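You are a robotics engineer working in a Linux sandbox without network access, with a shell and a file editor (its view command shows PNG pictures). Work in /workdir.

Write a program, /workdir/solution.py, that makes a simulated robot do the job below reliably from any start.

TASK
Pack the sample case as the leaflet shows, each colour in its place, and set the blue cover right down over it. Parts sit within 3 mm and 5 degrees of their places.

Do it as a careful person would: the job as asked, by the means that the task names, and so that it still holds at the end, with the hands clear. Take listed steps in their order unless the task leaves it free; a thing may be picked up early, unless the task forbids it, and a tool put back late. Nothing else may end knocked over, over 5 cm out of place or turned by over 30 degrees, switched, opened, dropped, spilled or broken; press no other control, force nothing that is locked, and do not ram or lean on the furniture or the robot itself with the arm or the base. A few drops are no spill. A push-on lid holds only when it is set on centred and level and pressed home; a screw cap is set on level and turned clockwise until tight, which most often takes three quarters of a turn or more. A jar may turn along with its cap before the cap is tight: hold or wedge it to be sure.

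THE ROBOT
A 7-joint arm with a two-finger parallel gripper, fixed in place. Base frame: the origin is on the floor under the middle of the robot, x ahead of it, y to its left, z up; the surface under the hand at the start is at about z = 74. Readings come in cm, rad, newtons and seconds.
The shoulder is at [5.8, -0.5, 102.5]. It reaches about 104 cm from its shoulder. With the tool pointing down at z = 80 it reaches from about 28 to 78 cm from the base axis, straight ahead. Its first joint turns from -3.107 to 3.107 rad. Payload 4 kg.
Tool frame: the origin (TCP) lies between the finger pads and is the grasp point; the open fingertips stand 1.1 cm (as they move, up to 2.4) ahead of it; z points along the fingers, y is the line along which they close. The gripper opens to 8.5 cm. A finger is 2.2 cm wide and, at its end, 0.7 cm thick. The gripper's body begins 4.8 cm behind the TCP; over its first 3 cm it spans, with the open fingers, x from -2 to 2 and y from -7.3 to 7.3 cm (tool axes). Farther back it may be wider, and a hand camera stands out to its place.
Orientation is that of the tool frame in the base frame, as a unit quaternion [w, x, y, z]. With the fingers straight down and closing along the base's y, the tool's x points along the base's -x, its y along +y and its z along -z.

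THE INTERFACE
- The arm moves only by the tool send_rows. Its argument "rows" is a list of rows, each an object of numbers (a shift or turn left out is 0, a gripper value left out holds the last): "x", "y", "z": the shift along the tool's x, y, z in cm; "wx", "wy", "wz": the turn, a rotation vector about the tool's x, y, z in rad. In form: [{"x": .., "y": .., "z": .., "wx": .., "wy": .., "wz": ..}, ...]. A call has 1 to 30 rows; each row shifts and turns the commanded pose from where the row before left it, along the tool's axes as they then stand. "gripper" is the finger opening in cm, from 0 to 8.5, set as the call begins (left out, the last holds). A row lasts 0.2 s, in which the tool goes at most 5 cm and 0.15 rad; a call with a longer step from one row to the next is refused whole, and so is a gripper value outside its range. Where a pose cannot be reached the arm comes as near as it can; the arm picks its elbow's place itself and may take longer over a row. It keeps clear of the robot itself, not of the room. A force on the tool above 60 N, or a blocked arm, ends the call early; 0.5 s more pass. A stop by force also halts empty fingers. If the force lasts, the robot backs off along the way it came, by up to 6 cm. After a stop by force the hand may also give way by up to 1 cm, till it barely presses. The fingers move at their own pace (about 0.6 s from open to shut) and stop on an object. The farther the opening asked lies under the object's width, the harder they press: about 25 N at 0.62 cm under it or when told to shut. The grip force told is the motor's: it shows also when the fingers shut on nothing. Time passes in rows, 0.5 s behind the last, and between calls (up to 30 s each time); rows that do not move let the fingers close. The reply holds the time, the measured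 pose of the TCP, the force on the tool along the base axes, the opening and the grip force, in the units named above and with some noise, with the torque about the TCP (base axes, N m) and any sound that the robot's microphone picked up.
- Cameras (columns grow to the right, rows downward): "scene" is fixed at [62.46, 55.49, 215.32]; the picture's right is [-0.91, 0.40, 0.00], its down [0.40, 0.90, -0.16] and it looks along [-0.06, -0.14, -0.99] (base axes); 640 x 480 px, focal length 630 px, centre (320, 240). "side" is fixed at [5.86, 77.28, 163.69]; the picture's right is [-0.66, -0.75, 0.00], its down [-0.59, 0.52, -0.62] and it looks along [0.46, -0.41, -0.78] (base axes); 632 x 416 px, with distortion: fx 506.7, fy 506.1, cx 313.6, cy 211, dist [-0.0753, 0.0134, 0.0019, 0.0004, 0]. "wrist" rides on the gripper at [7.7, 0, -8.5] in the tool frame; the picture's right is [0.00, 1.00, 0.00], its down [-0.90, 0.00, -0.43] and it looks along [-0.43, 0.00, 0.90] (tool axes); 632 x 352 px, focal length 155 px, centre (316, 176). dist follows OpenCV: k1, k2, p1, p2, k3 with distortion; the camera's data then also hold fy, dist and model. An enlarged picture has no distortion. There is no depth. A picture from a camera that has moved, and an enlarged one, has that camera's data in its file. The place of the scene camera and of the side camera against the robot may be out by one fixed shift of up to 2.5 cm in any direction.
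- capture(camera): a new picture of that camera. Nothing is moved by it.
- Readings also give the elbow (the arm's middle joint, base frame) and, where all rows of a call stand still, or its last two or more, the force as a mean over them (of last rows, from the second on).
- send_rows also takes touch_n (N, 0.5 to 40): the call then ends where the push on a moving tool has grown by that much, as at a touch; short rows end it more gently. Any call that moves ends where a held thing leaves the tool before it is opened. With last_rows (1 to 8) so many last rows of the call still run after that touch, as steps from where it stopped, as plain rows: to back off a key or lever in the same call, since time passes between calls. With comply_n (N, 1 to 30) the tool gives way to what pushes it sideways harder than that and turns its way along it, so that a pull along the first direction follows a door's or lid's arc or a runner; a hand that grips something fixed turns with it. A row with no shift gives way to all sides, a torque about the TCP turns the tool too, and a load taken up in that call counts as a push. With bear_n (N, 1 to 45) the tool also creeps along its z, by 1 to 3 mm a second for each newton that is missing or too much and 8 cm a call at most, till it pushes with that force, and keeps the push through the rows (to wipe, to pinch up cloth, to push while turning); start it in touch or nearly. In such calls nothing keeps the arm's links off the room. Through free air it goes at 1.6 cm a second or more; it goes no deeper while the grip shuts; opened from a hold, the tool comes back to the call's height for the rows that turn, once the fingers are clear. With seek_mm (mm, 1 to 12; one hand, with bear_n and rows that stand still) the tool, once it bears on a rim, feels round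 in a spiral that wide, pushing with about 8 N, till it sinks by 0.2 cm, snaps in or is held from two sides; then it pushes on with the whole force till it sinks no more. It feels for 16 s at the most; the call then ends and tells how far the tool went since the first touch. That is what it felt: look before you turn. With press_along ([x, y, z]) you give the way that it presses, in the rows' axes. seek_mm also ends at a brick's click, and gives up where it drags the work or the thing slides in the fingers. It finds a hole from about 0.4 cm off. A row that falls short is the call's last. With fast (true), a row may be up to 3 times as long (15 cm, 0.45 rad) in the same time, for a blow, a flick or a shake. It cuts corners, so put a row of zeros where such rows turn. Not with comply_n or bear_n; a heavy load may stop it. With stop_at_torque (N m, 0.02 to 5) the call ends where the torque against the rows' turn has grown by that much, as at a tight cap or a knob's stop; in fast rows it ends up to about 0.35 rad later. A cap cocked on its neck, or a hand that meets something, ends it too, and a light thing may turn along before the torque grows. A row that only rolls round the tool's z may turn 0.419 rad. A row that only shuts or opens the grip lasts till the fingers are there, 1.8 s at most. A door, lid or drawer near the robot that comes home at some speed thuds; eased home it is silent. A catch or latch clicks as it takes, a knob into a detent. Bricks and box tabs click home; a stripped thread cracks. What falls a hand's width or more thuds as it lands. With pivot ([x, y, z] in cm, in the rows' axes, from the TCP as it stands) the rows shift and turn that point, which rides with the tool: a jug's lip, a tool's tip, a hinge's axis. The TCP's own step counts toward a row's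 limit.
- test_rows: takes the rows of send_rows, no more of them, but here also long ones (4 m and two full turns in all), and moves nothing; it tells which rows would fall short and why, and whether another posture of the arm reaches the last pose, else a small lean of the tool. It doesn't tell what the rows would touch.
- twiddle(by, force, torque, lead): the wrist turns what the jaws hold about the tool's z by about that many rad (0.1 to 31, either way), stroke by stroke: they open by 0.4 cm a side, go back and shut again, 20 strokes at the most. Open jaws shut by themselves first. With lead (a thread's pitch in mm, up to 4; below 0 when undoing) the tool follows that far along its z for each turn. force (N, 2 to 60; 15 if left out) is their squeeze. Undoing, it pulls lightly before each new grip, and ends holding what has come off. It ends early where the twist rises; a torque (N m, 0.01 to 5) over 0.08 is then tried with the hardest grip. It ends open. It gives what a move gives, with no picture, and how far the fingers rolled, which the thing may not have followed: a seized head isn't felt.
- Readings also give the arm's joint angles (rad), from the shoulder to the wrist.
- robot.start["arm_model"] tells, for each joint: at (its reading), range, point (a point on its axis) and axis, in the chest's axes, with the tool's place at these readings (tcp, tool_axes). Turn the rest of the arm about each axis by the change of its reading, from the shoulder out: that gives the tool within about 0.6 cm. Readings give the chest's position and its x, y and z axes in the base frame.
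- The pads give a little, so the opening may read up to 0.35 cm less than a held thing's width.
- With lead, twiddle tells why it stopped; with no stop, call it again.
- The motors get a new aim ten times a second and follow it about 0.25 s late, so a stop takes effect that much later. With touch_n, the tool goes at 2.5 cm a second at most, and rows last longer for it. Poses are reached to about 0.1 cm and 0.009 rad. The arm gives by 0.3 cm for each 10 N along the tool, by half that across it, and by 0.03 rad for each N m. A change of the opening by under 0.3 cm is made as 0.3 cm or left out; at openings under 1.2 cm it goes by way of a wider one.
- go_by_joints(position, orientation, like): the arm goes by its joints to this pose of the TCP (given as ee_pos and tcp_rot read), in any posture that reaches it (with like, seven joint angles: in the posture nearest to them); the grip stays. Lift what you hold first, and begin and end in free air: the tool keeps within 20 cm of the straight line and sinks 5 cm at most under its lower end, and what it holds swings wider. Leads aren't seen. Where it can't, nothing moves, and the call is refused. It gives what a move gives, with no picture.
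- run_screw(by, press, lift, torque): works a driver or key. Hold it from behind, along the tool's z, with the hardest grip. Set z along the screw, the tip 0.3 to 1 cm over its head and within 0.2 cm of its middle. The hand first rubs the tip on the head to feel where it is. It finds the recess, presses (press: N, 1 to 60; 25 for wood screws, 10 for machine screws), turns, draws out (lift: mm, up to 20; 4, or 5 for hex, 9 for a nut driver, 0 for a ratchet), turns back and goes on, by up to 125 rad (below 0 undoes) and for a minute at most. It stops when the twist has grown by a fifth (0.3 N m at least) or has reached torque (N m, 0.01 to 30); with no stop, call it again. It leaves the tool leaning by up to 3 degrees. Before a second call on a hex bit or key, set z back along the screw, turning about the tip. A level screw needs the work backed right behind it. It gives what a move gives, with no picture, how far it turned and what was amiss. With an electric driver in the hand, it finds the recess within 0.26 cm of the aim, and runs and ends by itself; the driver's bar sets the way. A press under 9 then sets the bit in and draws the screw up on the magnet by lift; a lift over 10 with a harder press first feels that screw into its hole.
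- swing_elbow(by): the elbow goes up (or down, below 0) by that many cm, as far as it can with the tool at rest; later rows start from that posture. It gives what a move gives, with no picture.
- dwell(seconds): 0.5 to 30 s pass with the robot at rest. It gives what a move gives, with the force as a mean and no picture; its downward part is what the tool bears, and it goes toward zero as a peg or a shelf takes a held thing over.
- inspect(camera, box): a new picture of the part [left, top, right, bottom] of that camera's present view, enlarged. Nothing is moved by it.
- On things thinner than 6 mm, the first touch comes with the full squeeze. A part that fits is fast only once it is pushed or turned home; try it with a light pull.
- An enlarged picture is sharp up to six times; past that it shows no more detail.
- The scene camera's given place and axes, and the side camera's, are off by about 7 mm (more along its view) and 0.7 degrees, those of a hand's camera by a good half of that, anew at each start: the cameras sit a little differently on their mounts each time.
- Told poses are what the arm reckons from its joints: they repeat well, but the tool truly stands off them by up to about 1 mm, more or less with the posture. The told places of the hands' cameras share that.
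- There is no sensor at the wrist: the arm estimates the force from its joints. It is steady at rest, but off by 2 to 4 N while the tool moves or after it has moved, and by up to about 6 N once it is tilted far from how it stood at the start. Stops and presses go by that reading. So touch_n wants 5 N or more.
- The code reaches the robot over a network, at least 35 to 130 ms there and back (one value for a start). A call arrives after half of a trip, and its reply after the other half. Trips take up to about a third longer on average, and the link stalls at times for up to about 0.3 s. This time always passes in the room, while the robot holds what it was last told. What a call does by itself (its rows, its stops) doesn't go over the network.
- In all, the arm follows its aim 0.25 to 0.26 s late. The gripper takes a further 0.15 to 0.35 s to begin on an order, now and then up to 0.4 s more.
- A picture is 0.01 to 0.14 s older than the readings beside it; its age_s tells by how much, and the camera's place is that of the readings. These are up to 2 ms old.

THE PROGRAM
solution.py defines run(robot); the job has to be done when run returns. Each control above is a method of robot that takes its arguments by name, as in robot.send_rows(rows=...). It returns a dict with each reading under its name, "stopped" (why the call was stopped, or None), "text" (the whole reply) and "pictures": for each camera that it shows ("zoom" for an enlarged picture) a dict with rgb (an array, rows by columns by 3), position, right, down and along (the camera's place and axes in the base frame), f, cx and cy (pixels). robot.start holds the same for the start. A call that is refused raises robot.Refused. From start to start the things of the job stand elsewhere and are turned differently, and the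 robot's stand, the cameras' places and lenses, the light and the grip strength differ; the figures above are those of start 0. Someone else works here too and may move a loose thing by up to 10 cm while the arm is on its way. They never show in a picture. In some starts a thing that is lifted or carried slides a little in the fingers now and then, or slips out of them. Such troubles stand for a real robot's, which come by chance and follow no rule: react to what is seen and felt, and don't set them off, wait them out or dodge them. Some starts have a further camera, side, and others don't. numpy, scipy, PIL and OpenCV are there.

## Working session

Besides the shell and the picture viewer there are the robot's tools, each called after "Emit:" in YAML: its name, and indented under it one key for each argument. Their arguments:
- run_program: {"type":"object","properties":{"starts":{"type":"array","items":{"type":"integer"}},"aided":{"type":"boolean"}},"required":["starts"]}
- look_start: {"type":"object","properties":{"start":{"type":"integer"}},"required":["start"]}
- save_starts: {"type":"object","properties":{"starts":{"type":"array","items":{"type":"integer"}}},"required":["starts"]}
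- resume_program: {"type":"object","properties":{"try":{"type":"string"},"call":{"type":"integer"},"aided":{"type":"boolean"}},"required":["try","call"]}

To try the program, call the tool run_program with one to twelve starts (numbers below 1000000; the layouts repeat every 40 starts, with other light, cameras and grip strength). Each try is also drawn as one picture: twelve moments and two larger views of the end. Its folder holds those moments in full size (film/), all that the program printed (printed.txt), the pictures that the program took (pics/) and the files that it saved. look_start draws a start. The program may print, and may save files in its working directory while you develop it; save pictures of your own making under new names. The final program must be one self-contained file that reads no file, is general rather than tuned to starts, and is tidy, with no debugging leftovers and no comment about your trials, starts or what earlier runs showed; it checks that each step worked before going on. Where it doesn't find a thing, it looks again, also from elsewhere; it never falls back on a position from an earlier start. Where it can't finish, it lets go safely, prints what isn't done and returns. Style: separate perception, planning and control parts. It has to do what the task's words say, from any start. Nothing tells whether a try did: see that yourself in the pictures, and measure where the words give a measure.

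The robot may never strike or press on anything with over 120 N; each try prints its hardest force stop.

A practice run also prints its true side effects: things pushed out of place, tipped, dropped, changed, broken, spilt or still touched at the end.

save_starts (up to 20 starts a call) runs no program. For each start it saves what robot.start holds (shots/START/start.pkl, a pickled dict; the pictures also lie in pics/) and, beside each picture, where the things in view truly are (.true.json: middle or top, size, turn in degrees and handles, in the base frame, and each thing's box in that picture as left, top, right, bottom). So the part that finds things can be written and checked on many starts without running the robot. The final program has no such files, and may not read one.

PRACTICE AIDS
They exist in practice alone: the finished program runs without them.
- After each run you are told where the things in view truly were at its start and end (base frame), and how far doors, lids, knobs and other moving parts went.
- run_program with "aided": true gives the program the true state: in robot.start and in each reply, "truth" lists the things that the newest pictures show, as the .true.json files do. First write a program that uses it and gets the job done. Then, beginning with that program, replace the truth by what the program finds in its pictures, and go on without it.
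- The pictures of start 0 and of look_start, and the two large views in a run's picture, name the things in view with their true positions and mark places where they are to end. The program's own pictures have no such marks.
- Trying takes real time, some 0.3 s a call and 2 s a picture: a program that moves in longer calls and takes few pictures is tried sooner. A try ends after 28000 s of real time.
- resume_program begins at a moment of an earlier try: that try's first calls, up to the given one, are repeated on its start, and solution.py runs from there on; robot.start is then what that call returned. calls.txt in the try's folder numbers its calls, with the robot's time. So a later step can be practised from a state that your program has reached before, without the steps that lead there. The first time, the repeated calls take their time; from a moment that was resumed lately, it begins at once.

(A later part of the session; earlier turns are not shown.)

```bash
cd /workdir && cat src/c_view.py src/d_scene.py
```

```text
# =============================================================================
# Perception: searching and fitting shapes in pictures
# =============================================================================

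MOUNT = pose((7.686, 0.0, -8.5), turn((0, -0.44506, 0)) @ turn((0, 0, np.pi / 2)))


class View:
    """A picture with the place of its camera and the parts of the hand that are in its way."""

    def __init__(self, picture, mount_error=np.zeros(6), opening=None):
        left, _, right = np.linalg.svd([picture["right"], picture["down"], picture["along"]])
        self.told = pose(picture["position"], (left @ right).T)
        self.focal = float(picture["f"])
        self.centre = np.array([picture["cx"], picture["cy"]], float)
        colours = cv2.GaussianBlur(np.asarray(picture["rgb"], np.float32) / 255, (0, 0), 0.8)
        self.tones, self.hsv = np.sqrt(colours), cv2.cvtColor(colours, cv2.COLOR_RGB2HSV)
        self.colours, self.size = colours, np.array(colours.shape[1::-1])
        self.hand = self.told @ inverse(MOUNT)
        shapes = [] if opening is None else finger_solids(opening) + body_solids(opening)[:6]
        self.screens = [shape.moved(self.hand) for shape in shapes]
        self._layers = {}
        self.correct(mount_error)

    def correct(self, mount_error):
        self.frame = nudged(self.told, mount_error)
        self.eye = self.frame[:3, 3]

    def project(self, points):
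        local = (points - self.eye) @ self.frame[:3, :3]
        return self.centre + self.focal * local[..., :2] / np.maximum(local[..., 2:], 1e-2)

    def pixels_per_cm(self, point):
        return self.focal / max((point - self.eye) @ self.frame[:3, 2], 1.0)

    @staticmethod
    def sample(image, pixels):
        """The image's values at an array of pixel places with two leading axes; 0 outside."""
        where = np.clip(pixels - 0.5, -1e4, 1e4).astype(np.float32)
        return np.concatenate([cv2.remap(image, where[first:first + 30000], None, cv2.INTER_LINEAR)
                               for first in range(0, len(where), 30000)])

    def colour_at(self, points):
        """The middling hue, saturation and value of the points."""
        colour = np.median(self.sample(self.colours, self.project(points)[None]), 1, keepdims=True)
        return cv2.cvtColor(colour, cv2.COLOR_RGB2HSV)[0, 0]

    def likeness(self, shade):
        if shade not in self._layers:
            self._layers[shade] = likeness(self.hsv, shade).astype(np.float32)
        return self._layers[shade]

    def slopes(self, blur):
        """The steps in tone along the columns and along the rows, at a blur in pixels."""
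        blur = 2 ** (round(2 * np.log2(max(blur, 0.7))) / 2)
        if blur not in self._layers:
            soft = cv2.GaussianBlur(self.tones, (0, 0), blur) * np.float32(np.hypot(blur, 1) / 3.2)
            self._layers[blur] = [cv2.Sobel(soft, -1, 1, 0), cv2.Sobel(soft, -1, 0, 1)]
        return self._layers[blur]

    def frames(self, points, border=3):
        pixels = self.project(points)
        return ((pixels > border) & (pixels < self.size - border)).all(-1)

    def unhidden(self, points, solids, margin=0.12):
        seen = np.ones(len(points), bool)
        for solid in solids:
            if solid.may_hide(self.eye, points):
                seen &= ~solid.hides(self.eye, points, margin)
        return seen

    def shown(self, swatch, shape, others):
        """The points of a swatch that tell something: in sight on the shape, or well beside it."""
        points, normals = swatch[:, :3], swatch[:, 3:]
        facing = (unit(self.eye - points) * normals).sum(1) > 0.3
        beyond = self.eye + 3 * (points - self.eye)
        telling = np.where(normals.any(1), facing & self.unhidden(points, shape.solids, -0.05),
                           self.unhidden(beyond, shape.solids, 0.2))
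        return points[telling & self.unhidden(points, others)]

    def outline(self, shape, others=()):
        """The edges of a placed shape that face the camera: points, their normals in the
        picture, the changes of colour across them, and which of them nothing else hides."""
        points, along, side, rounding, contrast = np.split(shape.edges, [3, 6, 9, 10], axis=1)
        sight = points - self.eye
        across = np.cross(along, sight)
        span = np.linalg.norm(across, axis=1, keepdims=True)
        across = unit(across) * np.sign((across * side).sum(1, keepdims=True))
        normals = unit((across @ self.frame[:3, :3])[:, :2])
        squarely = (across * side).sum(1)
        graze = np.clip(rounding / np.maximum(span, 1e-6), 0, 0.9)
        points = points + rounding * (np.sqrt(1 - graze ** 2) * across
                                      - graze * unit(sight - (sight * along).sum(1)[:, None] * along))
        keep = np.where(rounding[:, 0] > 0, squarely > 0.707, (squarely > 0.2) | ~contrast.any(1))
        keep &= span[:, 0] > 0.15 * np.linalg.norm(sight, axis=1)
        keep &= self.unhidden(points + np.minimum(0.45 * rounding, 0.15) * across,
                              shape.solids, -0.04)
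        return points[keep], normals[keep], contrast[keep], self.unhidden(points[keep], others)


def strength(steps, contrast):
    """How much steps in tone look like an edge with the expected change of colour."""
    known = contrast.any(-1)
    return np.where(known, (steps * contrast).sum(-1), np.linalg.norm(steps, axis=-1))


def colour_match(view, shape, shifts, others=()):
    """For each shift of a placed shape, how well its swatches agree with the picture."""
    sums = {1: [0.0, 0], -1: [0.0, 0]}
    for shade, sign, swatch in shape.swatches:
        points = view.shown(swatch, shape, others)
        if len(shifts) == 1:
            points = points[view.frames(points + shifts)]
        if len(points):
            values = view.sample(view.likeness(shade), view.project(shifts[:, None] + points))
            sums[sign][0] += values.mean(1)
            sums[sign][1] += 1
    good, bad = (total / max(count, 1) for total, count in sums.values())
    return good * (1 - 0.6 * bad) + np.zeros(len(shifts))


def edge_match(view, shape, shifts, blur, others=()):
    """For each shift of a placed shape, how much of its outline the picture shows."""
    points, normals, contrast, seen = view.outline(shape, others)
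    pick = np.flatnonzero(seen)[::max(1, seen.sum() // 120)]
    if len(pick) < 8:
        return np.zeros(len(shifts))
    pixels = view.project(shifts[:, None] + points[pick])
    columns, rows = (view.sample(slope, pixels) for slope in
                     view.slopes(blur * view.pixels_per_cm(points[pick].mean(0))))
    x, y = normals[pick].T[:, :, None].astype(np.float32)
    across = np.maximum(strength(x * columns + y * rows, contrast[pick].astype(np.float32)), 0)
    along = np.linalg.norm(y * columns - x * rows, axis=-1)
    return (np.maximum(across - 0.7 * along, 0) / (across + 0.12)).mean(1)


def hunt(view, shape, frames, shifts, step, others=(), count=1, apart=0.8):
    """The likeliest poses among all shifts of all frames, best first and well apart."""
    middle = shifts.mean(0)
    shifts = shifts - middle
    rated = []
    for frame in frames:
        frame = pose(middle) @ frame
        placed = shape.moved(frame)
        colour = colour_match(view, placed, shifts, others)
        keep = np.argsort(-colour)[:250]
        rated.append((frame, placed, keep, colour[keep]))
    bar = max(0.12, 0.6 * max(colour[0] for *_, colour in rated))
    found, each = [], 8 if len(frames) < 200 else 1
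    for frame, placed, keep, colour in rated:
        keep, colour = keep[colour > bar], colour[colour > bar]
        if len(keep):
            score = np.sqrt(colour) * edge_match(view, placed, shifts[keep], 0.7 * step, others)
            found += [(score[k], pose(shifts[keep[k]]) @ frame) for k in np.argsort(-score)[:each]]
    best = []
    for score, frame in sorted(found, key=lambda entry: -entry[0]):
        if len(best) < count and all(np.abs(frame - other).max() > apart for _, other in best):
            best.append((score, frame))
    return best


def find_edges(view, points, normals, contrast, reach):
    """How far along its normal each point's edge lies in the picture, and if one was found."""
    ticks = np.arange(-np.ceil(reach) - 1.5, np.ceil(reach) + 1.6, 0.5)
    across = view.project(points)[:, None] + ticks[:, None] * normals[:, None]
    sideways = normals[:, None, ::-1] * (1, -1)
    profile = sum(view.sample(view.tones, across + k * sideways) for k in (-2, -0.7, 0.7, 2)) / 4
    steps = strength(profile[:, 4:] - profile[:, :-4], contrast[:, None])
    before, peak, after, ticks = steps[:, :-2], steps[:, 1:-1], steps[:, 2:], ticks[3:-3]
    merit = np.where((peak >= before) & (peak > after) & (peak > 0.02),
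                     peak / (np.abs(peak) + 0.1) * np.exp(-0.7 * (ticks / reach) ** 2), 0)
    best = np.arange(len(points)), merit.argmax(1)
    bend = np.minimum(before[best] - 2 * peak[best] + after[best], -1e-6)
    fine = np.clip(0.25 * (before[best] - after[best]) / bend, -0.3, 0.3)
    return ticks[best[1]] + fine, merit[best] > 0


@dataclass
class Fit:
    frame: np.ndarray
    support: float      # share of the edges in view that were found where they belong
    in_view: float      # share of the edges that are in view
    colour: float       # agreement of the colours
    doubt: np.ndarray = None    # covariance of the pose, along the anchor's axes

    @property
    def merit(self):
        return self.support * np.sqrt(self.colour) * min(1.0, 0.4 + self.in_view)


def fit(views, shape, frame, spread, others=(), reach=0.4, anchor=None):
    """Move a shape from frame until its edges lie on those in the pictures.

    spread tells how far it may move along and about the axes of anchor (its own if None).
    """
    anchor = frame if anchor is None else anchor
    spread, home, moves = np.array(spread, float), inverse(anchor) @ frame, np.zeros(6)
    for part in (1.0, 0.7, 0.45, 0.3, 0.2, 0.2):
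        current = nudged(anchor, moves * spread)
        placed = shape.moved(current @ home)
        blocks, edge_count, seen_count = [], 0, 0
        for view in views:
            points, normals, contrast, seen = view.outline(placed, [*others, *view.screens])
            seen &= view.frames(points)
            edge_count, seen_count = edge_count + len(points), seen_count + seen.sum()
            if seen.sum() < 6:
                continue
            points, normals, contrast = points[seen], normals[seen], contrast[seen]
            scale = view.pixels_per_cm(points.mean(0))
            pixels = max(2.0, part * reach * scale)
            offsets, found = find_edges(view, points, normals, contrast, pixels)
            local, here = place(inverse(current), points), view.project(points)
            rates = [((view.project(place(nudged(current, 1e-3 * step), local)) - here)
                      * normals).sum(1) * 1e3 for step in np.diag(spread)]
            noise = np.full(len(points), max(0.5, 0.25 * pixels))
            limit = np.full(len(points), max(1.3, 0.06 * scale))
            blocks.append(np.column_stack([*rates, offsets, noise, limit])[found])
        if not blocks or sum(map(len, blocks)) < 6:
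            return Fit(frame, 0.0, 0.0, 0.0)
        table = np.vstack(blocks)
        rates, (offsets, noise, limit), step = table[:, :6], table[:, 6:].T, np.zeros(6)
        for _ in range(6):
            weights = 0.25 / (noise ** 2 + (offsets - rates @ step) ** 2)
            doubt = np.linalg.inv(rates.T * weights @ rates + np.eye(6))
            step = doubt @ (rates.T * weights @ offsets - moves)
        moves += step
    frame = nudged(anchor, moves * spread) @ home
    placed = shape.moved(frame)
    colour = max(colour_match(view, placed, np.zeros((1, 3)), [*others, *view.screens])[0]
                 for view in views)
    return Fit(frame, (np.abs(offsets - rates @ step) < limit).sum() / seen_count,
               seen_count / edge_count, colour, doubt * np.outer(spread, spread))


# =============================================================================
# Perception: what is where
# =============================================================================

ON_ITS_SIDE = turn((np.pi / 2, 0, 0))
# How a thing may rest on a level face: its frame, and the turn after which it looks the same.
RESTS = {
    "case": [(np.eye(4), 2 * np.pi)], "leaflet": [(np.eye(4), 2 * np.pi)],
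    "rack": [(np.eye(4), np.pi)], "cover": [(np.eye(4), np.pi)],
    "bobbin": [(np.eye(4), 0), (pose(SIZES["bobbin"][0] / 2 * UP, ON_ITS_SIDE), np.pi)],
    "reel": [(np.eye(4), 0), (pose(SIZES["reel"][0] / 2 * UP, ON_ITS_SIDE), np.pi)],
    "card": [(np.eye(4), np.pi), (pose(SIZES["card"][1] / 2 * UP, ON_ITS_SIDE), 2 * np.pi)]}
SURE = 0.4                                      # the merit from which a fit is believed
CLOSE_BY = (0.15, 0.15, 0.01, 0.0003, 0.0003, 0.004)    # spread of a thing that was just seen


def equivalents(kind, frame, overturned=False):
    """The frames in which a thing looks just as it does in frame."""
    frames = [frame @ upright((0, 0, 0), yaw) for yaw in
              np.linspace(0, 2 * np.pi, 24 if kind in LABELS else 2, endpoint=False)]
    if overturned and kind in LABELS:
        frames += [f @ pose(SIZES[kind][2] * UP, np.diag([1.0, -1, -1])) for f in frames]
    return frames


def best_order(colours, names):
    """The order of the names that suits the colours best, and its lead over the next best."""
    misses = {name: [-np.log(likeness(colour, name)) for colour in colours] for name in names}
    costs = sorted((sum(misses[name][i] for i, name in enumerate(order)), order)
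                   for order in permutations(names))
    return costs[0][1], costs[1][0] - costs[0][0]


def attitudes(kind):
    """Turns that cover, coarsely, every way in which a thing may have come to rest."""
    most, leans, spins = {"card": (1.57, 80, 24), "cover": (0.6, 25, 64)}.get(kind, (1.57, 150, 1))
    rest, period = RESTS[kind][-1 if kind == "card" else 0]
    for k in range(leans):
        lean = np.arccos(1 - (1 - np.cos(most)) * k / (leans - 1))
        axes = turn(lean * np.array([np.cos(2.4 * k), np.sin(2.4 * k), 0]))
        for spin in np.arange(0, max(period, 0.01), 2 * np.pi / spins):
            yield pose(axes=axes @ turn(spin * UP) @ rest[:3, :3])


def crossing(first, second):
    """The point nearest to two lines, each given by two points, and the gap between them."""
    ways = np.array([first[1] - first[0], second[0] - second[1]])
    along = np.linalg.lstsq(ways.T, second[0] - first[0], rcond=None)[0]
    ends = first[0] + along[0] * ways[0], second[0] - along[1] * ways[1]
    return (ends[0] + ends[1]) / 2, np.linalg.norm(ends[0] - ends[1])


def candidates(view, shape, rest, period, spots, step):
    """Scored poses of a shape that rests somewhere on a grid of spots."""
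    resting = shape.moved(rest)
    shade, _, swatch = resting.swatches[0]
< truncated lines 291-308 >
...he table in use
        self.leaflet, self.case = Thing("leaflet"), Thing("case")
        self.cover, self.rack = Thing("cover"), Thing("rack")
        self.parts = [Thing(kind, colour) for kind in PALETTE for colour in PALETTE[kind]]
        self.things = [self.leaflet, self.case, self.cover, self.rack, *self.parts]

    def solids(self, *left_out):
        return [solid for thing in self.things if thing not in left_out
                for solid in thing.solids()]

    def riders(self, thing):
        return [other for other in self.things if other.packed and thing is self.case]

    def covered_by(self, thing):
        return [part for part in self.parts if part.packed and thing is self.cover]

    def put(self, thing, frame):
        for rider in self.riders(thing):
            rider.frame = frame @ inverse(thing.frame) @ rider.frame
        thing.frame = frame

    def rack_seats(self):
        return [upright((x, 0, RACK_FLOOR), np.pi / 2) for x in RACK_SLOTS]

    def free_rack_seat(self):
        cards = [part.frame[:3, 3] for part in self.parts if part.kind == "card"]
        return max(self.rack_seats(), key=lambda seat: np.linalg.norm(
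            cards - (self.rack.frame @ seat)[:3, 3], axis=1).min())

    def _looks(self, thing):
        """The thing's shape with what it carries, and the solids of all else."""
        shape, riders = thing.shape, self.riders(thing)
        for rider in riders:
            shape += rider.shape.moved(inverse(thing.frame) @ rider.frame)
        if thing is self.rack:
            for seat in self.rack_seats():
                shape += shape_of("card").moved(seat)
            riders = [part for part in self.parts if part.kind == "card"]
        return shape, self.solids(thing, *riders)

    def _named(self, view, thing, frame):
        """Whether the thing's colour suits what is seen at frame better than its fellows'."""
        if not thing.colour:
            return True
        placed, hiding = thing.shape.moved(frame), [*self.solids(thing), *view.screens]
        points = view.shown(placed.swatches[0][2], placed, hiding)
        points = points[view.frames(points)]
        if not len(points):
            return False
        colour = view.colour_at(points)
        return max(PALETTE[thing.kind], key=lambda name: likeness(colour, name)) == thing.colour

    def _fit_resting(self, views, thing, frame, reach, slack):
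        shape, others = self._looks(thing)
        middle = place(frame, shape.solids[0].frame[:3, 3])
        return fit(views, shape, frame, (1, 1, slack, 0.02 * slack, 0.02 * slack, 0.2), others,
                   reach, pose(middle))

    def _sightings(self, views, thing, near, radius):
        """What looks like the thing resting on the table, best first: score, frame and view."""
        shape, _ = self._looks(thing)
        ticks = np.arange(-radius, radius, thing.grain)
        middle = (0, 0) if near is None else near[:2]
        spots = np.dstack([*np.meshgrid(middle[0] + ticks, middle[1] + ticks),
                           np.full((len(ticks),) * 2, self.table)])
        found = []
        for view in views:
            shown = view.frames(spots[::8, ::8], -40) & (
                np.linalg.norm(spots[::8, ::8] - view.eye, axis=2) < 90)
            if shown.any():
                rows, columns = (slice(max(0, 8 * k.min() - 8), 8 * k.max() + 8)
                                 for k in np.nonzero(shown))
                found += [(score, frame, view) for rest, period in RESTS[thing.kind]
                          for score, frame in candidates(view, shape, rest, period,
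                                                         spots[rows, columns], thing.grain)]
        return sorted(found, key=lambda entry: -entry[0])

    def _has_room(self, thing, frame):
        """Whether the thing, at frame, would keep out of the table and of the other things."""
        skin = place(frame, skin_of(thing.shape.solids, 1.5))
        others = self.solids(thing, *self.riders(thing), *self.covered_by(thing))
        return skin[:, 2].min() > self.table - 1.0 and (
            thing not in self.parts or clearance(skin, others) > -0.75)

    def search(self, views, thing, near=None, radius=110.0, slack=0.05, sure=SURE):
        """Find a thing that rests on the table. slack is the doubt about the camera's height."""
        best = None
        for _, frame, view in self._sightings(views, thing, near, radius)[:6]:
            result = self._fit_resting([view], thing, frame, 1.5 * thing.grain, slack)
            if (result.merit > (best.merit if best else sure) and result.in_view > 0.5
                    and self._named(view, thing, result.frame)
                    and self._has_room(thing, result.frame)):
                best = result
        if best:
            self.put(thing, best.frame)
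        return best

    def suspects(self, view, thing, near=None, radius=110.0):
        """Points, likeliest first, in line with which the view may show a thing that has fallen."""
        lookalikes = [solid for other in self.things if other is not thing
                      and (other.colour == thing.colour or other in (self.leaflet, self.cover))
                      for solid in other.solids() if (other.colour or "blue") == (thing.colour or "blue")]
        points = []
        for score, frame, _ in self._sightings([view], thing, near, radius):
            point = place(frame, thing.middle)
            if (score > 0.1 and view.frames(point) and view.unhidden(point[None], lookalikes, -0.3)[0]
                    and all(np.linalg.norm(point - other) > 2.5 for other in points)):
                points.append(point)
        return points

    def search_fallen(self, views, thing, near):
        """Find a thing that lies near a point in any way at all, from views of several sides."""
        lines = [[(view.eye, point) for point in self.suspects(view, thing, near, 16.0)[:3]]
                 for view in views]
        meetings = [(gap + i + j, point) for first, second in permutations(lines, 2)
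                    for (i, a), (j, b) in product(enumerate(first), enumerate(second))
                    for point, gap in [crossing(a, b)] if gap < 10 * thing.grain
                    and self.table - 1.5 < point[2] < self.table + 16]
        tried = []
        for _, point in sorted(meetings, key=lambda meeting: meeting[0]):
            if len(tried) < 3 and all(np.linalg.norm(point - other) > 2.0 for other in tried):
                tried.append(point)
                result = self._fit_fallen(views, thing, point)
                if result:
                    thing.frame = result.frame
                    return result
        return None

    def _fit_fallen(self, views, thing, point):
        shape, others, grain = thing.shape, self.solids(thing), 1.2 * thing.grain
        ticks = grain * np.arange(-7, 8)
        shifts = point + lattice(ticks, ticks, [0]) @ views[0].frame[:3, :3].T
        frames = [attitude @ pose(-thing.middle) for attitude in attitudes(thing.kind)]
        rated = []
        for _, frame in hunt(views[0], shape, frames, shifts, grain, (), 150, 0.1):
            placed, middle = shape.moved(frame), place(frame, thing.middle)
            depths = np.outer(1.3 * ticks, unit(middle - views[0].eye))
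            scores = sum(np.sqrt(colour_match(view, placed, depths))
                         * edge_match(view, placed, depths, 0.7 * grain) for view in views)
            rated.append((scores.max(), pose(depths[scores.argmax()]) @ frame))
        results = []
        for _, frame in sorted(rated, key=lambda entry: -entry[0])[:12]:
            for reach in (2.0 * grain, 0.8 * grain):
                result = fit(views, shape, frame, (1, 1, 1, 0.2, 0.2, 0.2), others, reach,
                             pose(place(frame, thing.middle)))
                frame = result.frame
            if (result.merit > SURE and result.support > 0.55 and self._has_room(thing, frame)
                    and self._named(views[0], thing, frame)):
                results.append(result)
        return max(results, key=lambda result: result.merit, default=None)

    def search_all(self, views, things, slack):
        """Search for the things, and tell which of them are still missing."""
        for thing in things:
            if thing.frame is None and thing.kind == "card" and self.rack.frame is not None:
                self.search_rack(views)
            elif thing.frame is None:
                self.search(views, thing, slack=slack)
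        return [thing for thing in things if thing.frame is None]

    def search_rack(self, views):
        """Tell which card stands in which slot of the rack."""
        seats = [self.rack.frame @ seat for seat in self.rack_seats()]
        colours = []
        for seat in seats:
            points = place(seat, lattice((-1.5, -0.5, 0.5, 1.5), [0], (4.6, 5.0, 5.4)))
            shown = [view for view in views if view.frames(points).all()]
            if not shown:
                return
            colours.append(max(shown, key=lambda v: unit(v.eye - points[0])[2]).colour_at(points))
        order, _ = best_order(colours, PALETTE["card"])
        for card in self.parts:
            if card.kind == "card":
                card.frame = seats[order.index(card.colour)]

    def share_in_view(self, view, thing, also=()):
        shape, others = self._looks(thing)
        points, _, _, seen = view.outline(shape.moved(thing.frame), [*others, *also, *view.screens])
        return (seen & view.frames(points)).sum() / max(len(points), 1)

    def confirm(self, view, thing, reach=0.4, spread=None):
        """Look for a thing where it is thought to be, and bring that up to date if it is there."""
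        if spread is None and thing.kind == "card" and lean_of(thing.frame) < 0.3:
            spread = (0.3, 0.15, 0.03, 0.06, 0.01, 0.04)
        if spread is None:
            result = self._fit_resting([view], thing, thing.frame, reach, 0.03)
        else:
            shape, others = self._looks(thing)
            result = fit([view], shape, thing.frame, spread, others, reach)
        if result.merit < SURE or not self._named(view, thing, result.frame):
            return None
        self.put(thing, result.frame)
        return result

    def seated(self, views, thing):
        """Whether a packed thing is seen in its place. Its frame is brought up to date."""
        seat = min(equivalents(thing.kind, self.case.frame @ thing.seat_in_case()),
                   key=lambda frame: np.abs(frame - thing.frame).max())
        spread = {"bobbin": (0.05, 0.05, 0.15, 0.03, 0.03, 0.001),
                  "card": (0.08, 0.08, 0.15, 0.06, 0.01, 0.02),
                  "reel": (0.05, 0.05, 0.15, 0.01, 0.01, 0.001),
                  "cover": (0.2, 0.2, 0.3, 0.02, 0.02, 0.02)}[thing.kind]
        result = fit(views, thing.shape, seat, spread,
                     self.solids(thing, *self.covered_by(thing)), 0.5)
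        if result.support < 0.5 or result.colour < 0.3:
            return False
        thing.frame = result.frame
        error = step_between(seat, result.frame)
        return np.linalg.norm(error[:3]) < 0.25 and np.linalg.norm(error[3:]) < np.radians(4)

    def in_hand(self, view, thing, grasp):
        """Where a held thing is: as it was grasped, unless the picture shows it has slid."""
        expected = view.hand @ inverse(grasp.hand)
        pads = pose(place(expected, grasp.contact), view.hand[:3, :3])
        level = pose(pads[:3, 3], hand_axes(hand_angles(pads)[0], 0))
        steady = fit([view], thing.shape, expected, (0.1, 0.05, 0.01, 0.01, 0.004, 0.01), (),
                     0.25, level)
        loose_spread = (0.4, 0.05, 0.4, 0.015, 0.15, 0.015)
        loose = fit([view], thing.shape, expected, loose_spread, (), 0.5, pads)
        if max(steady.support, loose.support) < 0.7:
            ticks = np.arange(-2.0, 2.1, 0.2)
            shifts = lattice(ticks, [0], ticks) @ pads[:3, :3].T
            frames = [nudged(pads, np.r_[0, 0, 0, 0, angle, 0]) @ inverse(pads) @ expected
                      for angle in np.arange(-0.6, 0.61, 0.06)]
            for _, frame in hunt(view, thing.shape, frames, shifts, 0.2, view.screens, 3):
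                other = fit([view], thing.shape, frame, loose_spread, (), 0.3, pads)
                loose = max(loose, other, key=lambda result: result.support)
        return steady if steady.support > loose.support - 0.08 else loose

    def read_leaflet(self, views):
        """Give each part the place that the leaflet draws it in. Tells whether that was clear."""
        result = fit(views, self.leaflet.shape, self.leaflet.frame,
                     (1, 1, 0.3, 0.02, 0.01, 0.05), (), 0.8)
        if result.support < 0.7:
            return False
        self.leaflet.frame = result.frame
        sheet, grid = result.frame @ SHEET_ON_EASEL, lattice(*[np.linspace(-1, 1, 7)] * 2, [0])
        for kind, (spots, half) in SHEET_PARTS.items():
            colours = []
            for spot in spots:
                points = place(sheet, grid * (*half, 0) + (*spot, 0))
                shown = [view for view in views
                         if (view.frames(points) & view.unhidden(points, view.screens)).all()]
                if not shown:
                    return False
                colours.append(max(shown, key=lambda view: view.focal).colour_at(points))
            order, lead = best_order(colours, PALETTE[kind])
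            if lead < 1.0:
                return False
            for part in self.parts:
                if part.kind == kind:
                    part.seat = order.index(part.colour)
        return True


def calibrate(views, scene):
    """The hand camera's true seat, the table's height and the case's pose, from several views."""
    shape, others = scene.case.shape, scene.solids(scene.case)
    sightings = []
    for view in views:
        result = fit([view], shape, scene.case.frame, (2, 2, 2, 0.05, 0.05, 0.1), others, 1.0)
        result = fit([view], shape, result.frame, (2, 2, 2, 0.05, 0.05, 0.1), others, 0.2)
        if result.support > 0.6 and result.in_view > 0.5:
            doubt = result.doubt + np.diag([0.04] * 3 + [0.0015] * 3) ** 2
            sightings.append((view.told, inverse(view.frame) @ result.frame,
                              np.linalg.inv(np.linalg.cholesky(doubt))))
    if len(sightings) < 3:
        return None

    def misfit(values):
        case = upright(values[6:9], values[9])
        errors = [weight @ step_between(case, nudged(told, values[:6]) @ seen)
                  for told, seen, weight in sightings]
        return np.r_[np.ravel(errors), values[:6] / ([0.6] * 3 + [0.01] * 3), (values[8] - NOMINAL_TABLE) / 0.15]

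    guess = np.r_[np.zeros(6), scene.case.frame[:3, 3], yaw_of(scene.case.frame)]
    solution = least_squares(misfit, guess, loss="soft_l1", f_scale=2.0)
    return solution.x[:6], upright(solution.x[6:9], solution.x[9]), np.abs(solution.fun).max()
```

```bash
cd /workdir && cat src/e_plan.py src/f_grasp.py src/g_control.py
```

```text
# =============================================================================
# Planning
# =============================================================================


class Arm:
    """Reach and joint angles of the arm, reckoned with its elbow up."""
    LOW = np.array([-2.9, -2.0, -1.0, 0.33, -2.0, 0.25, -2.85])
    HIGH = np.array([2.9, 2.0, 1.0, 2.42, 2.0, 1.95, 2.85])

    def __init__(self, start):
        model = start["arm_model"]
        joints = np.array(model["point"])
        self.shoulder = np.array([*joints[0, :2], joints[1, 2]]) + start["chest position"]
        self.upper = np.linalg.norm(joints[3] - joints[1])
        self.fore = np.linalg.norm(joints[5] - joints[3])
        self.hand = np.linalg.norm(joints[5] - model["tcp"])

    def polar(self, point):
        x, y = point[:2] - self.shoulder[:2]
        return np.hypot(x, y), np.arctan2(y, x)

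    def point(self, radius, azimuth, height):
        return np.array([self.shoulder[0] + radius * np.cos(azimuth),
                         self.shoulder[1] + radius * np.sin(azimuth), height])

    def drawn_in(self, frame, most, least=0.0):
        radius, azimuth = self.polar(frame[:3, 3])
        return pose(self.point(np.clip(radius, least, most), azimuth, frame[2, 3]), frame[:3, :3])

    def joints(self, frames):
        frames = np.asarray(frames).reshape(-1, 4, 4)
        tool_y, tool_z = frames[:, :3, 1], frames[:, :3, 2]
        wrist = frames[:, :3, 3] - self.hand * tool_z - self.shoulder
        span = np.linalg.norm(wrist, axis=1)
        swing = np.arctan2(wrist[:, 1], wrist[:, 0])
        elbow = np.arccos(np.clip((span ** 2 - self.upper ** 2 - self.fore ** 2)
                                  / (2 * self.upper * self.fore), -1, 1))
        lift = np.arccos(wrist[:, 2] / span) - np.arctan2(self.fore * np.sin(elbow),
                                                          self.upper + self.fore * np.cos(elbow))
        slope = lift + elbow
        forearm = np.stack([np.sin(slope) * np.cos(swing), np.sin(slope) * np.sin(swing),
                            np.cos(slope)], 1)
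        sideways = np.stack([-np.sin(swing), np.cos(swing), 0 * swing], 1)
        bend = np.arccos(np.clip((forearm * tool_z).sum(1), -1, 1))
        hinge = unit(np.cross(forearm, tool_z))
        twist = np.arctan2((np.cross(hinge, sideways) * forearm).sum(1), (hinge * sideways).sum(1))
        roll = np.arctan2((np.cross(hinge, tool_y) * tool_z).sum(1), -(hinge * tool_y).sum(1))
        return np.stack([swing, lift, 0 * swing, elbow, twist, bend, roll], 1)

    def ease(self, frames):
        """The least room that any joint has left at any of the frames; below 0 is out of reach."""
        return self.eases(frames).min()

    def eases(self, frames):
        joints = self.joints(frames)
        return np.minimum(joints - self.LOW, self.HIGH - joints).min(1)

    def follows(self, frames, slack=0.12):
        jumps = np.abs(np.diff(self.joints(frames), axis=0))
        eases = self.eases(frames)
        return eases.min() > min(-slack, eases[0] - 0.01, eases[-1] - 0.01) and (jumps < 1.0).all()


@cache
def finger_skin(opening):
    return skin_of(finger_solids(opening), 0.75)


@cache
def body_skin(opening):
    return skin_of(body_solids(opening) + CAMERA_SOLIDS, 1.6)


def hand_skin(opening):
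    opening = round(opening, 1)
    return np.vstack([finger_skin(opening)[::3], body_skin(opening)])


def line(start, end, stride, twist=0.12):
    """Frames along the straight way from start (left out) to end."""
    step = step_between(start, end)
    count = int(np.ceil(max(np.linalg.norm(step[:3]) / stride,
                            np.linalg.norm(step[3:]) / twist, 1)))
    return [nudged(start, step * i / count) for i in range(1, count + 1)]


def eased(start, end):
    """Frames along the straight way from start to end, in small steps at first."""
    step = step_between(start, end)
    length, gone, frames = np.linalg.norm(step[:3]), 0.0, []
    while gone < length:
        gone = min(gone + np.clip(0.5 * gone, 0.4, 2.0), length)
        frames.append(nudged(start, step * gone / length))
    return frames


def aloft(frame, skin, floor):
    """The frame, raised if need be until all of skin is above floor."""
    return raised(frame, max(0.0, floor - frame[2, 3] - (skin @ frame[2, :3]).min()))


def sweeps(arm, start, end):
    """The ways round the shoulder from start to end: one for each sense of the wrist's turn."""
    first, last = (np.array([*arm.polar(f[:3, 3]), f[2, 3], *hand_angles(f)]) for f in (start, end))
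    change = last - first
    change[3] = wrap(change[3])
    for spin in (change[3], change[3] - np.copysign(2 * np.pi, change[3])):
        change[3] = spin
        length = np.linalg.norm([change[0], change[1] * max(first[0], last[0]), change[2]])
        count = int(np.ceil(max(length / 3.0, np.linalg.norm(change[3:]) / 0.11, 1)))
        states = [first + change * i / count for i in range(1, count + 1)]
        yield [pose(arm.point(*state[:3]), hand_axes(*state[3:])) for state in states]


def routes(arm, start, end, skin, obstacles, floor):
    """Lists of frames that lead round the shoulder from start to end, with skin above floor.

    The direct way comes first, then those nearer to the shoulder, then those with the hand upright.
    """
    floor = min(floor, place(start, skin)[:, 2].min())

    def detour(frame, limit, levelled):
        if levelled:
            frame = pose(frame[:3, 3], hand_axes(hand_angles(frame)[0], 0))
        return aloft(arm.drawn_in(frame, limit, 36 if levelled else 0), skin, floor)

    def through(stops):
        frames = [start]
        for stop in stops:
            if np.abs(stop - frames[-1]).max() > 1e-6:
                ways = ([aloft(frame, skin, floor) for frame in way]
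                        for way in sweeps(arm, frames[-1], stop))
                way = next((way for way in ways if arm.follows([frames[-1], *way])), None)
                if way is None:
                    return None
                frames += way
        return frames[1:]

    needed = min(1.2, min(clearance(place(frame, skin), obstacles) for frame in (start, end)) - 0.2)
    radius = max(arm.polar(frame[:3, 3])[0] for frame in (start, end))
    for levelled, limit in product((False, True), (200, 72, 66, 60, 52, 44)):
        if limit == 200 or limit < radius:
            frames = through([detour(start, limit, levelled), detour(end, limit, levelled), end])
            if frames and clearance(np.array([place(f, skin) for f in frames]), obstacles) > needed:
                yield frames


def viewpoints(arm, points, distance, obstacles, floor, facing=UP, spin=np.pi):
    """Hand frames, best first, from which the hand camera has a clear view of the points.

    The camera is to stand about distance from them in the direction facing. spin is the
    wanted yaw of the hand, counted from the way out from the shoulder.
    """
    middle = points.mean(0)
    azimuth = arm.polar(middle)[1]
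    options = []
    for swivel, tilt, slope in product(np.radians(np.arange(-165, 166, 15)),
                                       np.radians(np.arange(-70, 31, 10)), (-0.65, -0.4, -0.15)):
        frame = pose(axes=hand_axes(azimuth + np.pi + swivel, tilt))
        sight = (frame @ MOUNT)[:3, :3] @ unit(np.array([0, slope, 1]))
        frame[:3, 3] = middle - distance * sight - place(frame, MOUNT[:3, 3])
        local = place(inverse(frame @ MOUNT), points)
        slopes = local[:, :2] / np.maximum(local[:, 2:], 1e-2)
        cut_off = (np.abs(slopes[:, 0]) > 1.5) | (slopes[:, 1] < -1.05) | (slopes[:, 1] > 0.14)
        options.append((3 * cut_off.mean() + np.linalg.norm(sight + facing)
                        + 0.3 * abs(np.pi + swivel - spin) + 0.2 * abs(slope + 0.4), frame))
    skin = hand_skin(8.5)
    for _, frame in sorted(options, key=lambda option: option[0]):
        shell = place(frame, skin)
        if (arm.ease(frame) > 0.05 and shell[:, 2].min() > floor
                and clearance(shell, obstacles) > 3.0):
            yield frame


@dataclass(eq=False)
class Grasp:
    """A way to hold a thing. hand is the hand's frame in the thing's frame."""
    hand: np.ndarray
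    contact: np.ndarray     # the point of the thing that lies between the pads
    width: float
    approach: float         # the opening on the way to the thing
    release: float          # the opening to let go with
    cost: float


@dataclass
class Grip:
    """A family of grasps with the pads on the same two faces of a thing."""
    axes: np.ndarray        # the turn from the thing's frame to one where the pads close along y
    width: float
    approach: float
    release: float
    bites: tuple            # heights of the contact, each with how far the fingertips pass it
    cost: float = 0.0
    tilts: range = None     # in degrees; for things that have fallen over
    shifts: tuple = (0.0,)  # of the contact, along x


ACROSS, EDGEWAYS, END_TO_END = np.eye(3), turn(np.pi / 2 * UP), ON_ITS_SIDE
UPRIGHT, FROM_THE_SIDE, ALL_ROUND = range(-70, 31, 5), range(-120, -59, 15), range(-180, 180, 15)
HANDLE_BITES = ((8.2, 0.85), (8.45, 0.6), (8.6, 0.4))
GRIPS = {
    "bobbin": [Grip(ACROSS, 2.6, 4.6, 3.3, ((4.0, 1.3), (4.0, 0.7), (3.7, 0.3))),
               Grip(ACROSS, 2.5, 3.4, 3.4, ((2.6, 0.9), (2.6, 0.4), (4.1, 0.6)), 4.0, FROM_THE_SIDE),
               Grip(END_TO_END, 5.2, 6.2, 6.2, ((2.6, 0.9), (2.6, 0.2)), 5.0, range(1), (0, 0.8))],
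    "reel": [Grip(ACROSS, 5.4, 7.2, 6.1, ((1.2, 0.8), (1.4, 0.6), (1.6, 0.4))),
             Grip(ACROSS, 5.4, 6.0, 6.0, ((1.6, 0.4),), 3.0, shifts=(0, -0.7, 0.7))],
    "card": [Grip(ACROSS, 0.7, 2.3, 1.25, ((4.7, 0.9), (4.8, 0.5))),
             Grip(EDGEWAYS, 5.0, 6.6, 5.7, ((4.5, 1.0), (4.3, 0.4), (3.9, -0.4), (3.7, -0.7)), 3.0),
             Grip(EDGEWAYS, 5.0, 5.7, 5.7, ((3.3, 0.1), (5.1, 0.1), (0.8, 0.1)), 8.0, ALL_ROUND),
             Grip(END_TO_END, 5.6, 6.3, 6.3, ((2.8, 0.1),), 9.0, ALL_ROUND, (0, -2.0, 2.0))],
    "cover": [Grip(ACROSS, 1.8, 4.2, 3.2, HANDLE_BITES),
              Grip(EDGEWAYS, 7.0, 8.5, 8.2, HANDLE_BITES, 0.6)]}
HOVER = 9.0


@cache
def grasps_of(kind):
    grasps = []
    for grip in GRIPS[kind]:
        for (rank, (height, bite)), tilt, shift in product(enumerate(grip.bites),
                                                           grip.tilts or UPRIGHT, grip.shifts):
            axes, contact = grip.axes @ hand_axes(0, np.radians(tilt)), np.array([shift, 0, height])
            slant = 0 if grip.tilts else (abs(tilt) / 40) ** 1.5 * (1 + (tilt > 0))
            grasps.append(Grasp(pose(contact - (fingertip(grip.width) - bite) * axes[:, 2], axes),
                                contact, grip.width, grip.approach, grip.release,
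                                grip.cost + 0.35 * rank + slant + 0.3 * abs(shift)))
    return sorted(grasps, key=lambda grasp: grasp.cost)


def centred(hold, grasp):
    """A thing's frame in the hand's frame, as the closing pads will leave it."""
    planned = inverse(grasp.hand)
    contact = place(hold, grasp.contact) * (1, 0, 1)
    squared = np.cross(hold[:3, :3] @ planned[1, :3], (0, 1, 0))
    axes = turn(squared) @ hold[:3, :3]
    return pose(contact - axes @ grasp.contact, axes)


class Planner:
    """Chooses how to hold a thing so that it can be both picked up and set down."""

    def __init__(self, arm, scene):
        self.arm, self.scene = arm, scene

    def _room(self, hand, grasp, opening, thing_frame, thing):
        """The least gap that the fingers and the hand leave, on their way down and closing."""
        table, others = self.scene.table, self.scene.solids(thing, *self.scene.covered_by(thing))
        own = [solid.moved(thing_frame) for solid in thing.shape.solids]
        tips = place(hand, finger_skin(grasp.width))
        fingers, body = place(hand, finger_skin(opening)), place(hand, body_skin(opening))
        below = min(tips[:, 2].min() - table + 0.1, (body[:, 2].min() - table) / 3)
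        if below < 0.3:
            return below - 0.3
        falling = np.vstack([fingers + lift * UP for lift in (0, 1.5, 3)])
        if (thing.kind == "cover" and own[0].distance(tips).min() < 0.2
                or clearance(falling, own) < 0.1):
            return -1.0
        beside = [solid for solid in others if solid.frame[2, 3] > table + DECK + 0.5]
        low = [solid for solid in others if solid.frame[2, 3] <= table + DECK + 0.5]
        return min(clearance(np.vstack([tips, falling]), beside),
                   3 * clearance(np.vstack([tips, falling]), low) - 0.4,
                   clearance(np.vstack([body, body + HOVER * UP]), others + own) - 0.4)

    def best_stance(self, thing, grasp, frames, picking=False):
        """Of the thing's frames, the one where the hand takes the grasp most easily: cost, frame."""
        opening = grasp.approach if picking else grasp.release
        hands = np.array(frames) @ grasp.hand
        above = hands + pose(HOVER * UP) - np.eye(4)
        eases = np.minimum(self.arm.eases(hands), self.arm.eases(above))
        costs = (3 * np.maximum(0.3 - eases, 0) + 0.08 * np.abs(self.arm.joints(hands)[:, 6])
                 + 1.5 * np.arccos(np.clip(-hands[:, 2, 2], -1, 1)) ** 4 + 8 * hands[:, 2, 1] ** 2)
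        best = np.inf, None
        for k in np.argsort(costs):
            if eases[k] > -0.1 and abs(hands[k, 2, 1]) < 0.65 and costs[k] < best[0]:
                room = self._room(hands[k], grasp, opening, frames[k], thing)
                cost = costs[k] + 1.2 * np.exp(-room / 0.5)
                if room > 0.05 and cost < best[0]:
                    best = cost, frames[k]
        return best

    def sidelong(self, thing, grasp, over):
        """A hand frame near over from which the camera sees the case past the thing it holds."""
        load = [solid.moved(inverse(grasp.hand)) for solid in thing.shape.solids]
        screens = load + body_solids(grasp.width)[:6]
        skin = np.vstack([skin_of(load, 3.0), hand_skin(grasp.width)])
        deck = place(self.scene.case.frame, lattice(np.linspace(-12, 12, 7), (-7, -2, 2, 7), [DECK]))
        options = []
        for reach, way in product((14, 19, 24), spokes(12)):
            frame = pose(over[:3, 3] + reach * way, over[:3, :3])
            if self.arm.ease(frame) > 0 and clearance(place(frame, skin),
                                                      self.scene.leaflet.solids()) > 2:
                points = place(inverse(frame), deck)
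                local = place(inverse(MOUNT), points)
                seen = (np.abs(local[:, :2]) < (1.9, 1.1) * local[:, 2:]).all(1)
                for solid in screens:
                    seen &= ~solid.hides(MOUNT[:3, 3], points, 0.3)
                options.append((min(seen.mean(), 0.7) - 0.01 * reach, frame))
        return max(options, key=lambda option: option[0])[1] if options else over

    def transfer(self, thing, goal):
        """The cheapest grasp that brings a thing straight to goal, and the thing's frame for it."""
        starts, goals = equivalents(thing.kind, thing.frame, True), equivalents(thing.kind, goal)
        least, best = np.inf, None
        for grasp in grasps_of(thing.kind):
            if grasp.cost < least:
                taking, taken = self.best_stance(thing, grasp, starts, picking=True)
                if grasp.cost + taking < least:
                    cost = grasp.cost + taking + self.best_stance(thing, grasp, goals)[0]
                    if cost < least:
                        least, best = cost, (grasp, taken)
        return best

    def _free_spots(self, thing):
        """The handiest few spots of the table with room for the thing: its frames at each."""
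        scene, picked = self.scene, []
        others = scene.solids(thing)
        for rest, period in RESTS[thing.kind][:1 if thing.kind == "reel" else None]:
            skin, spots = place(rest, skin_of(thing.shape.solids, 3.0)), []
            for radius, azimuth in product(range(40, 80, 4), np.arange(-2, 2, 0.08)):
                spot, rooms = self.arm.point(radius, azimuth, scene.table), {}
                for yaw in np.arange(0, max(period, 0.1), np.pi / 8):
                    points = place(upright(spot, yaw), skin)
                    if (points[:, :2] @ scene.area[:, :2].T + scene.area[:, 2] < 0).all():
                        rooms[yaw] = clearance(points, others)
                frames = [upright(spot, yaw) @ rest for yaw in rooms if rooms[yaw] > 2.0]
                if frames:
                    spots.append((abs(radius - 57) / 5 - min(max(rooms.values()), 8), spot, frames))
            spots.sort(key=lambda entry: entry[0])
            for _ in range(6):
                if spots:
                    picked.append(spots[0][2])
                    spots = [e for e in spots if np.linalg.norm(e[1] - spots[0][1]) > 8]
        return picked

    def parking(self, thing, grasp):
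        """The frames of a free spot where the thing can be set down as it is held."""
        for spot in self._free_spots(thing):
            frames = [f for frame in spot for f in equivalents(thing.kind, frame, True)]
            if self.best_stance(thing, grasp, frames)[1] is not None:
                return frames
        raise Trouble(f"there is no room to set the {thing} down")

    def _usable(self, thing, grasps, frames, picking=False):
        """Those of the grasps that suit the thing in one of the frames: cost, grasp and frame."""
        frames = [f for frame in frames for f in equivalents(thing.kind, frame, True)]
        for before, grasp, *_ in grasps:
            cost, frame = self.best_stance(thing, grasp, frames, picking)
            if frame is not None:
                yield before + cost, grasp, frame

    def stopover(self, thing, goal):
        """A move to a free spot that leads on to goal: the grasp, and the thing's two frames.

        If no one such move is enough, it leads on to a spot where the thing can stand upright.
        """
        def cheapest(options):
            return sorted(options, key=lambda option: option[0])

        grasps, spots = [(g.cost, g) for g in grasps_of(thing.kind)], self._free_spots(thing)
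        takings = cheapest(self._usable(thing, grasps, [thing.frame], True))
        for goals in ([goal], sum(spots[:2], [])) if takings and spots else ():
            settings = cheapest(self._usable(thing, grasps, goals))
            for spot in spots:
                ways = []
                for frame in spot:
                    there = next(self._usable(thing, takings, [frame]), None)
                    onward = there and next(self._usable(thing, settings, [frame], True), None)
                    if onward:
                        ways.append((there[0] + onward[0], there[1], frame))
                if ways:
                    _, grasp, frame = cheapest(ways)[0]
                    return grasp, next(t[2] for t in takings if t[1] is grasp), frame
        raise Trouble(f"the {thing} is out of reach")


# =============================================================================
# Control
# =============================================================================


class Hand:
    """Moves the tool and takes pictures. Keeps track of the pose that was last commanded."""
    ROW_KEYS = ("x", "y", "z", "wx", "wy", "wz")

    def __init__(self, robot, arm):
        self.robot, self.arm = robot, arm
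        self.reading = robot.start
        self.mount_error = np.zeros(6)
        # The camera's told pose is finer than the tool's; the tool's is kept in step with it.
        self.shift, self.skew = np.zeros(3), np.eye(3)
        self.aim = self.frame
        self.lens = robot.start["pictures"]["wrist"]
        self.size = np.array(self.lens["rgb"].shape[1::-1])
        self.window = [int(v) for v in np.tile(self.size, 2) * (0.25, 0.06, 0.75, 0.56)]

    @property
    def frame(self):
        w, x, y, z = self.reading["tcp_rot"]
        return pose(self.reading["ee_pos"] + self.shift,
                    self.skew @ Rotation.from_quat([x, y, z, w]).as_matrix())

    @property
    def opening(self):
        return float(np.clip(self.reading["width"], 0.0, 8.5))

    def elbow_up(self):
        apart = wrap(self.reading["joint angles"] - self.arm.joints(self.frame)[0])
        return np.abs(apart).max() < 1.0

    def _rows(self, frames):
        return [dict(zip(self.ROW_KEYS, map(float, step_between(a, b))))
                for a, b in zip([self.aim, *frames], frames)]

    def _send(self, frames, **options):
        self.reading = self.robot.send_rows(rows=self._rows(frames), **options)
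        if self.reading["stopped"]:
            self.aim = self.frame
        else:
            self.aim = frames[-1]
        return self.reading["stopped"]

    def _settle_aim(self):
        error = step_between(self.aim, self.frame)
        astray = np.linalg.norm(error[:3]) > 0.4 or np.linalg.norm(error[3:]) > 0.03
        self.aim = nudged(self.aim, error * (1.0 if astray else 0.4))
        if np.linalg.norm(error[:3]) > 1.5:
            raise Trouble("the arm fell short")

    def can_follow(self, frames):
        frames = frames[::-1][::int(np.ceil(len(frames) / 30))][::-1]
        return "would fall short" not in self.robot.test_rows(rows=self._rows(frames))["text"]

    def follow(self, frames, **options):
        """Go through frames in free air."""
        for first in range(0, len(frames), 30):
            stopped = self._send(frames[first:first + 30], **options)
            if stopped:
                raise Trouble(stopped)
            if first + 30 >= len(frames) or np.abs(self.aim - self.frame).max() > 1.5:
                self._settle_aim()

    def go(self, target, stride=2.0, **options):
        self.follow(line(self.aim, target, stride), **options)

    def feel(self, target, force, stride):
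        """Go straight to target and tell whether something was touched on the way."""
        start = self.aim
        frames = line(start, target, stride)
        for first in range(0, len(frames), 30):
            if self._send(frames[first:first + 30], touch_n=force):
                way = unit(target[:3, 3] - start[:3, 3])
                gone = (self.frame[:3, 3] - start[:3, 3]) @ way
                self.aim = pose(start[:3, 3] + gone * way, target[:3, :3])
                if np.linalg.norm(self.aim[:3, 3] - self.frame[:3, 3]) > 0.3:
                    self.aim = self.frame
                return True
        if np.abs(self.aim - self.frame).max() < 0.15:
            self._settle_aim()
        return False

    def seek(self, force, width_mm):
        """Bear down, and feel round in a spiral till the held thing sinks into its seat."""
        self._send([self.aim] * 3, bear_n=force, seek_mm=width_mm,
                   press_along=(-UP @ self.aim[:3, :3]).tolist())
        self.aim = self.frame

    def wait(self, seconds):
        self.reading = self.robot.dwell(seconds=seconds)

    def grip(self, opening):
        self._send([self.aim], gripper=float(opening))

    def swing_to(self, target):
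        """Go to target by the joints, which also brings the elbow up."""
        x, y, z, w = Rotation.from_matrix(self.skew.T @ target[:3, :3]).as_quat()
        try:
            self.reading = self.robot.go_by_joints(
                position=(target[:3, 3] - self.shift).tolist(),
                orientation=[float(w), float(x), float(y), float(z)],
                like=self.arm.joints(target)[0].tolist())
        except self.robot.Refused as refusal:
            raise Trouble(str(refusal))
        self.aim = target
        self._settle_aim()
        if self.reading["stopped"]:
            raise Trouble(self.reading["stopped"])

    def picture(self, points=None, box=None):
        """A picture from the hand camera, enlarged to the points or the box if given."""
        if points is not None:
            box = self._box_round(points)
        if box is None:
            picture = self.robot.capture(camera="wrist")["pictures"]["wrist"]
        else:
            picture = self.robot.inspect(camera="wrist", box=box)["pictures"]["zoom"]
        view = View(picture, self.mount_error, self.opening)
        before = self.frame
        shift, skew = view.hand[:3, 3] - before[:3, 3], (view.hand @ inverse(before))[:3, :3]
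        self.shift, self.skew = self.shift + shift, skew @ self.skew
        self.aim = pose(self.aim[:3, 3] + shift, skew @ self.aim[:3, :3])
        return view

    def _box_round(self, points):
        lens, size = self.lens, self.size
        local = place(inverse(nudged(self.frame @ MOUNT, self.mount_error)), points)
        pixels = [lens["cx"], lens["cy"]] + lens["f"] * local[:, :2] / np.maximum(local[:, 2:], 0.1)
        low, high = np.clip(pixels.min(0) - 5, 0, size), np.clip(pixels.max(0) + 5, 0, size)
        extent = size * np.clip(((high - low) / size).max(), 1 / 6, 1)
        corner = np.clip((low + high - extent) / 2, 0, size - extent)
        return [int(round(v)) for v in (*corner, *(corner + extent))]
```

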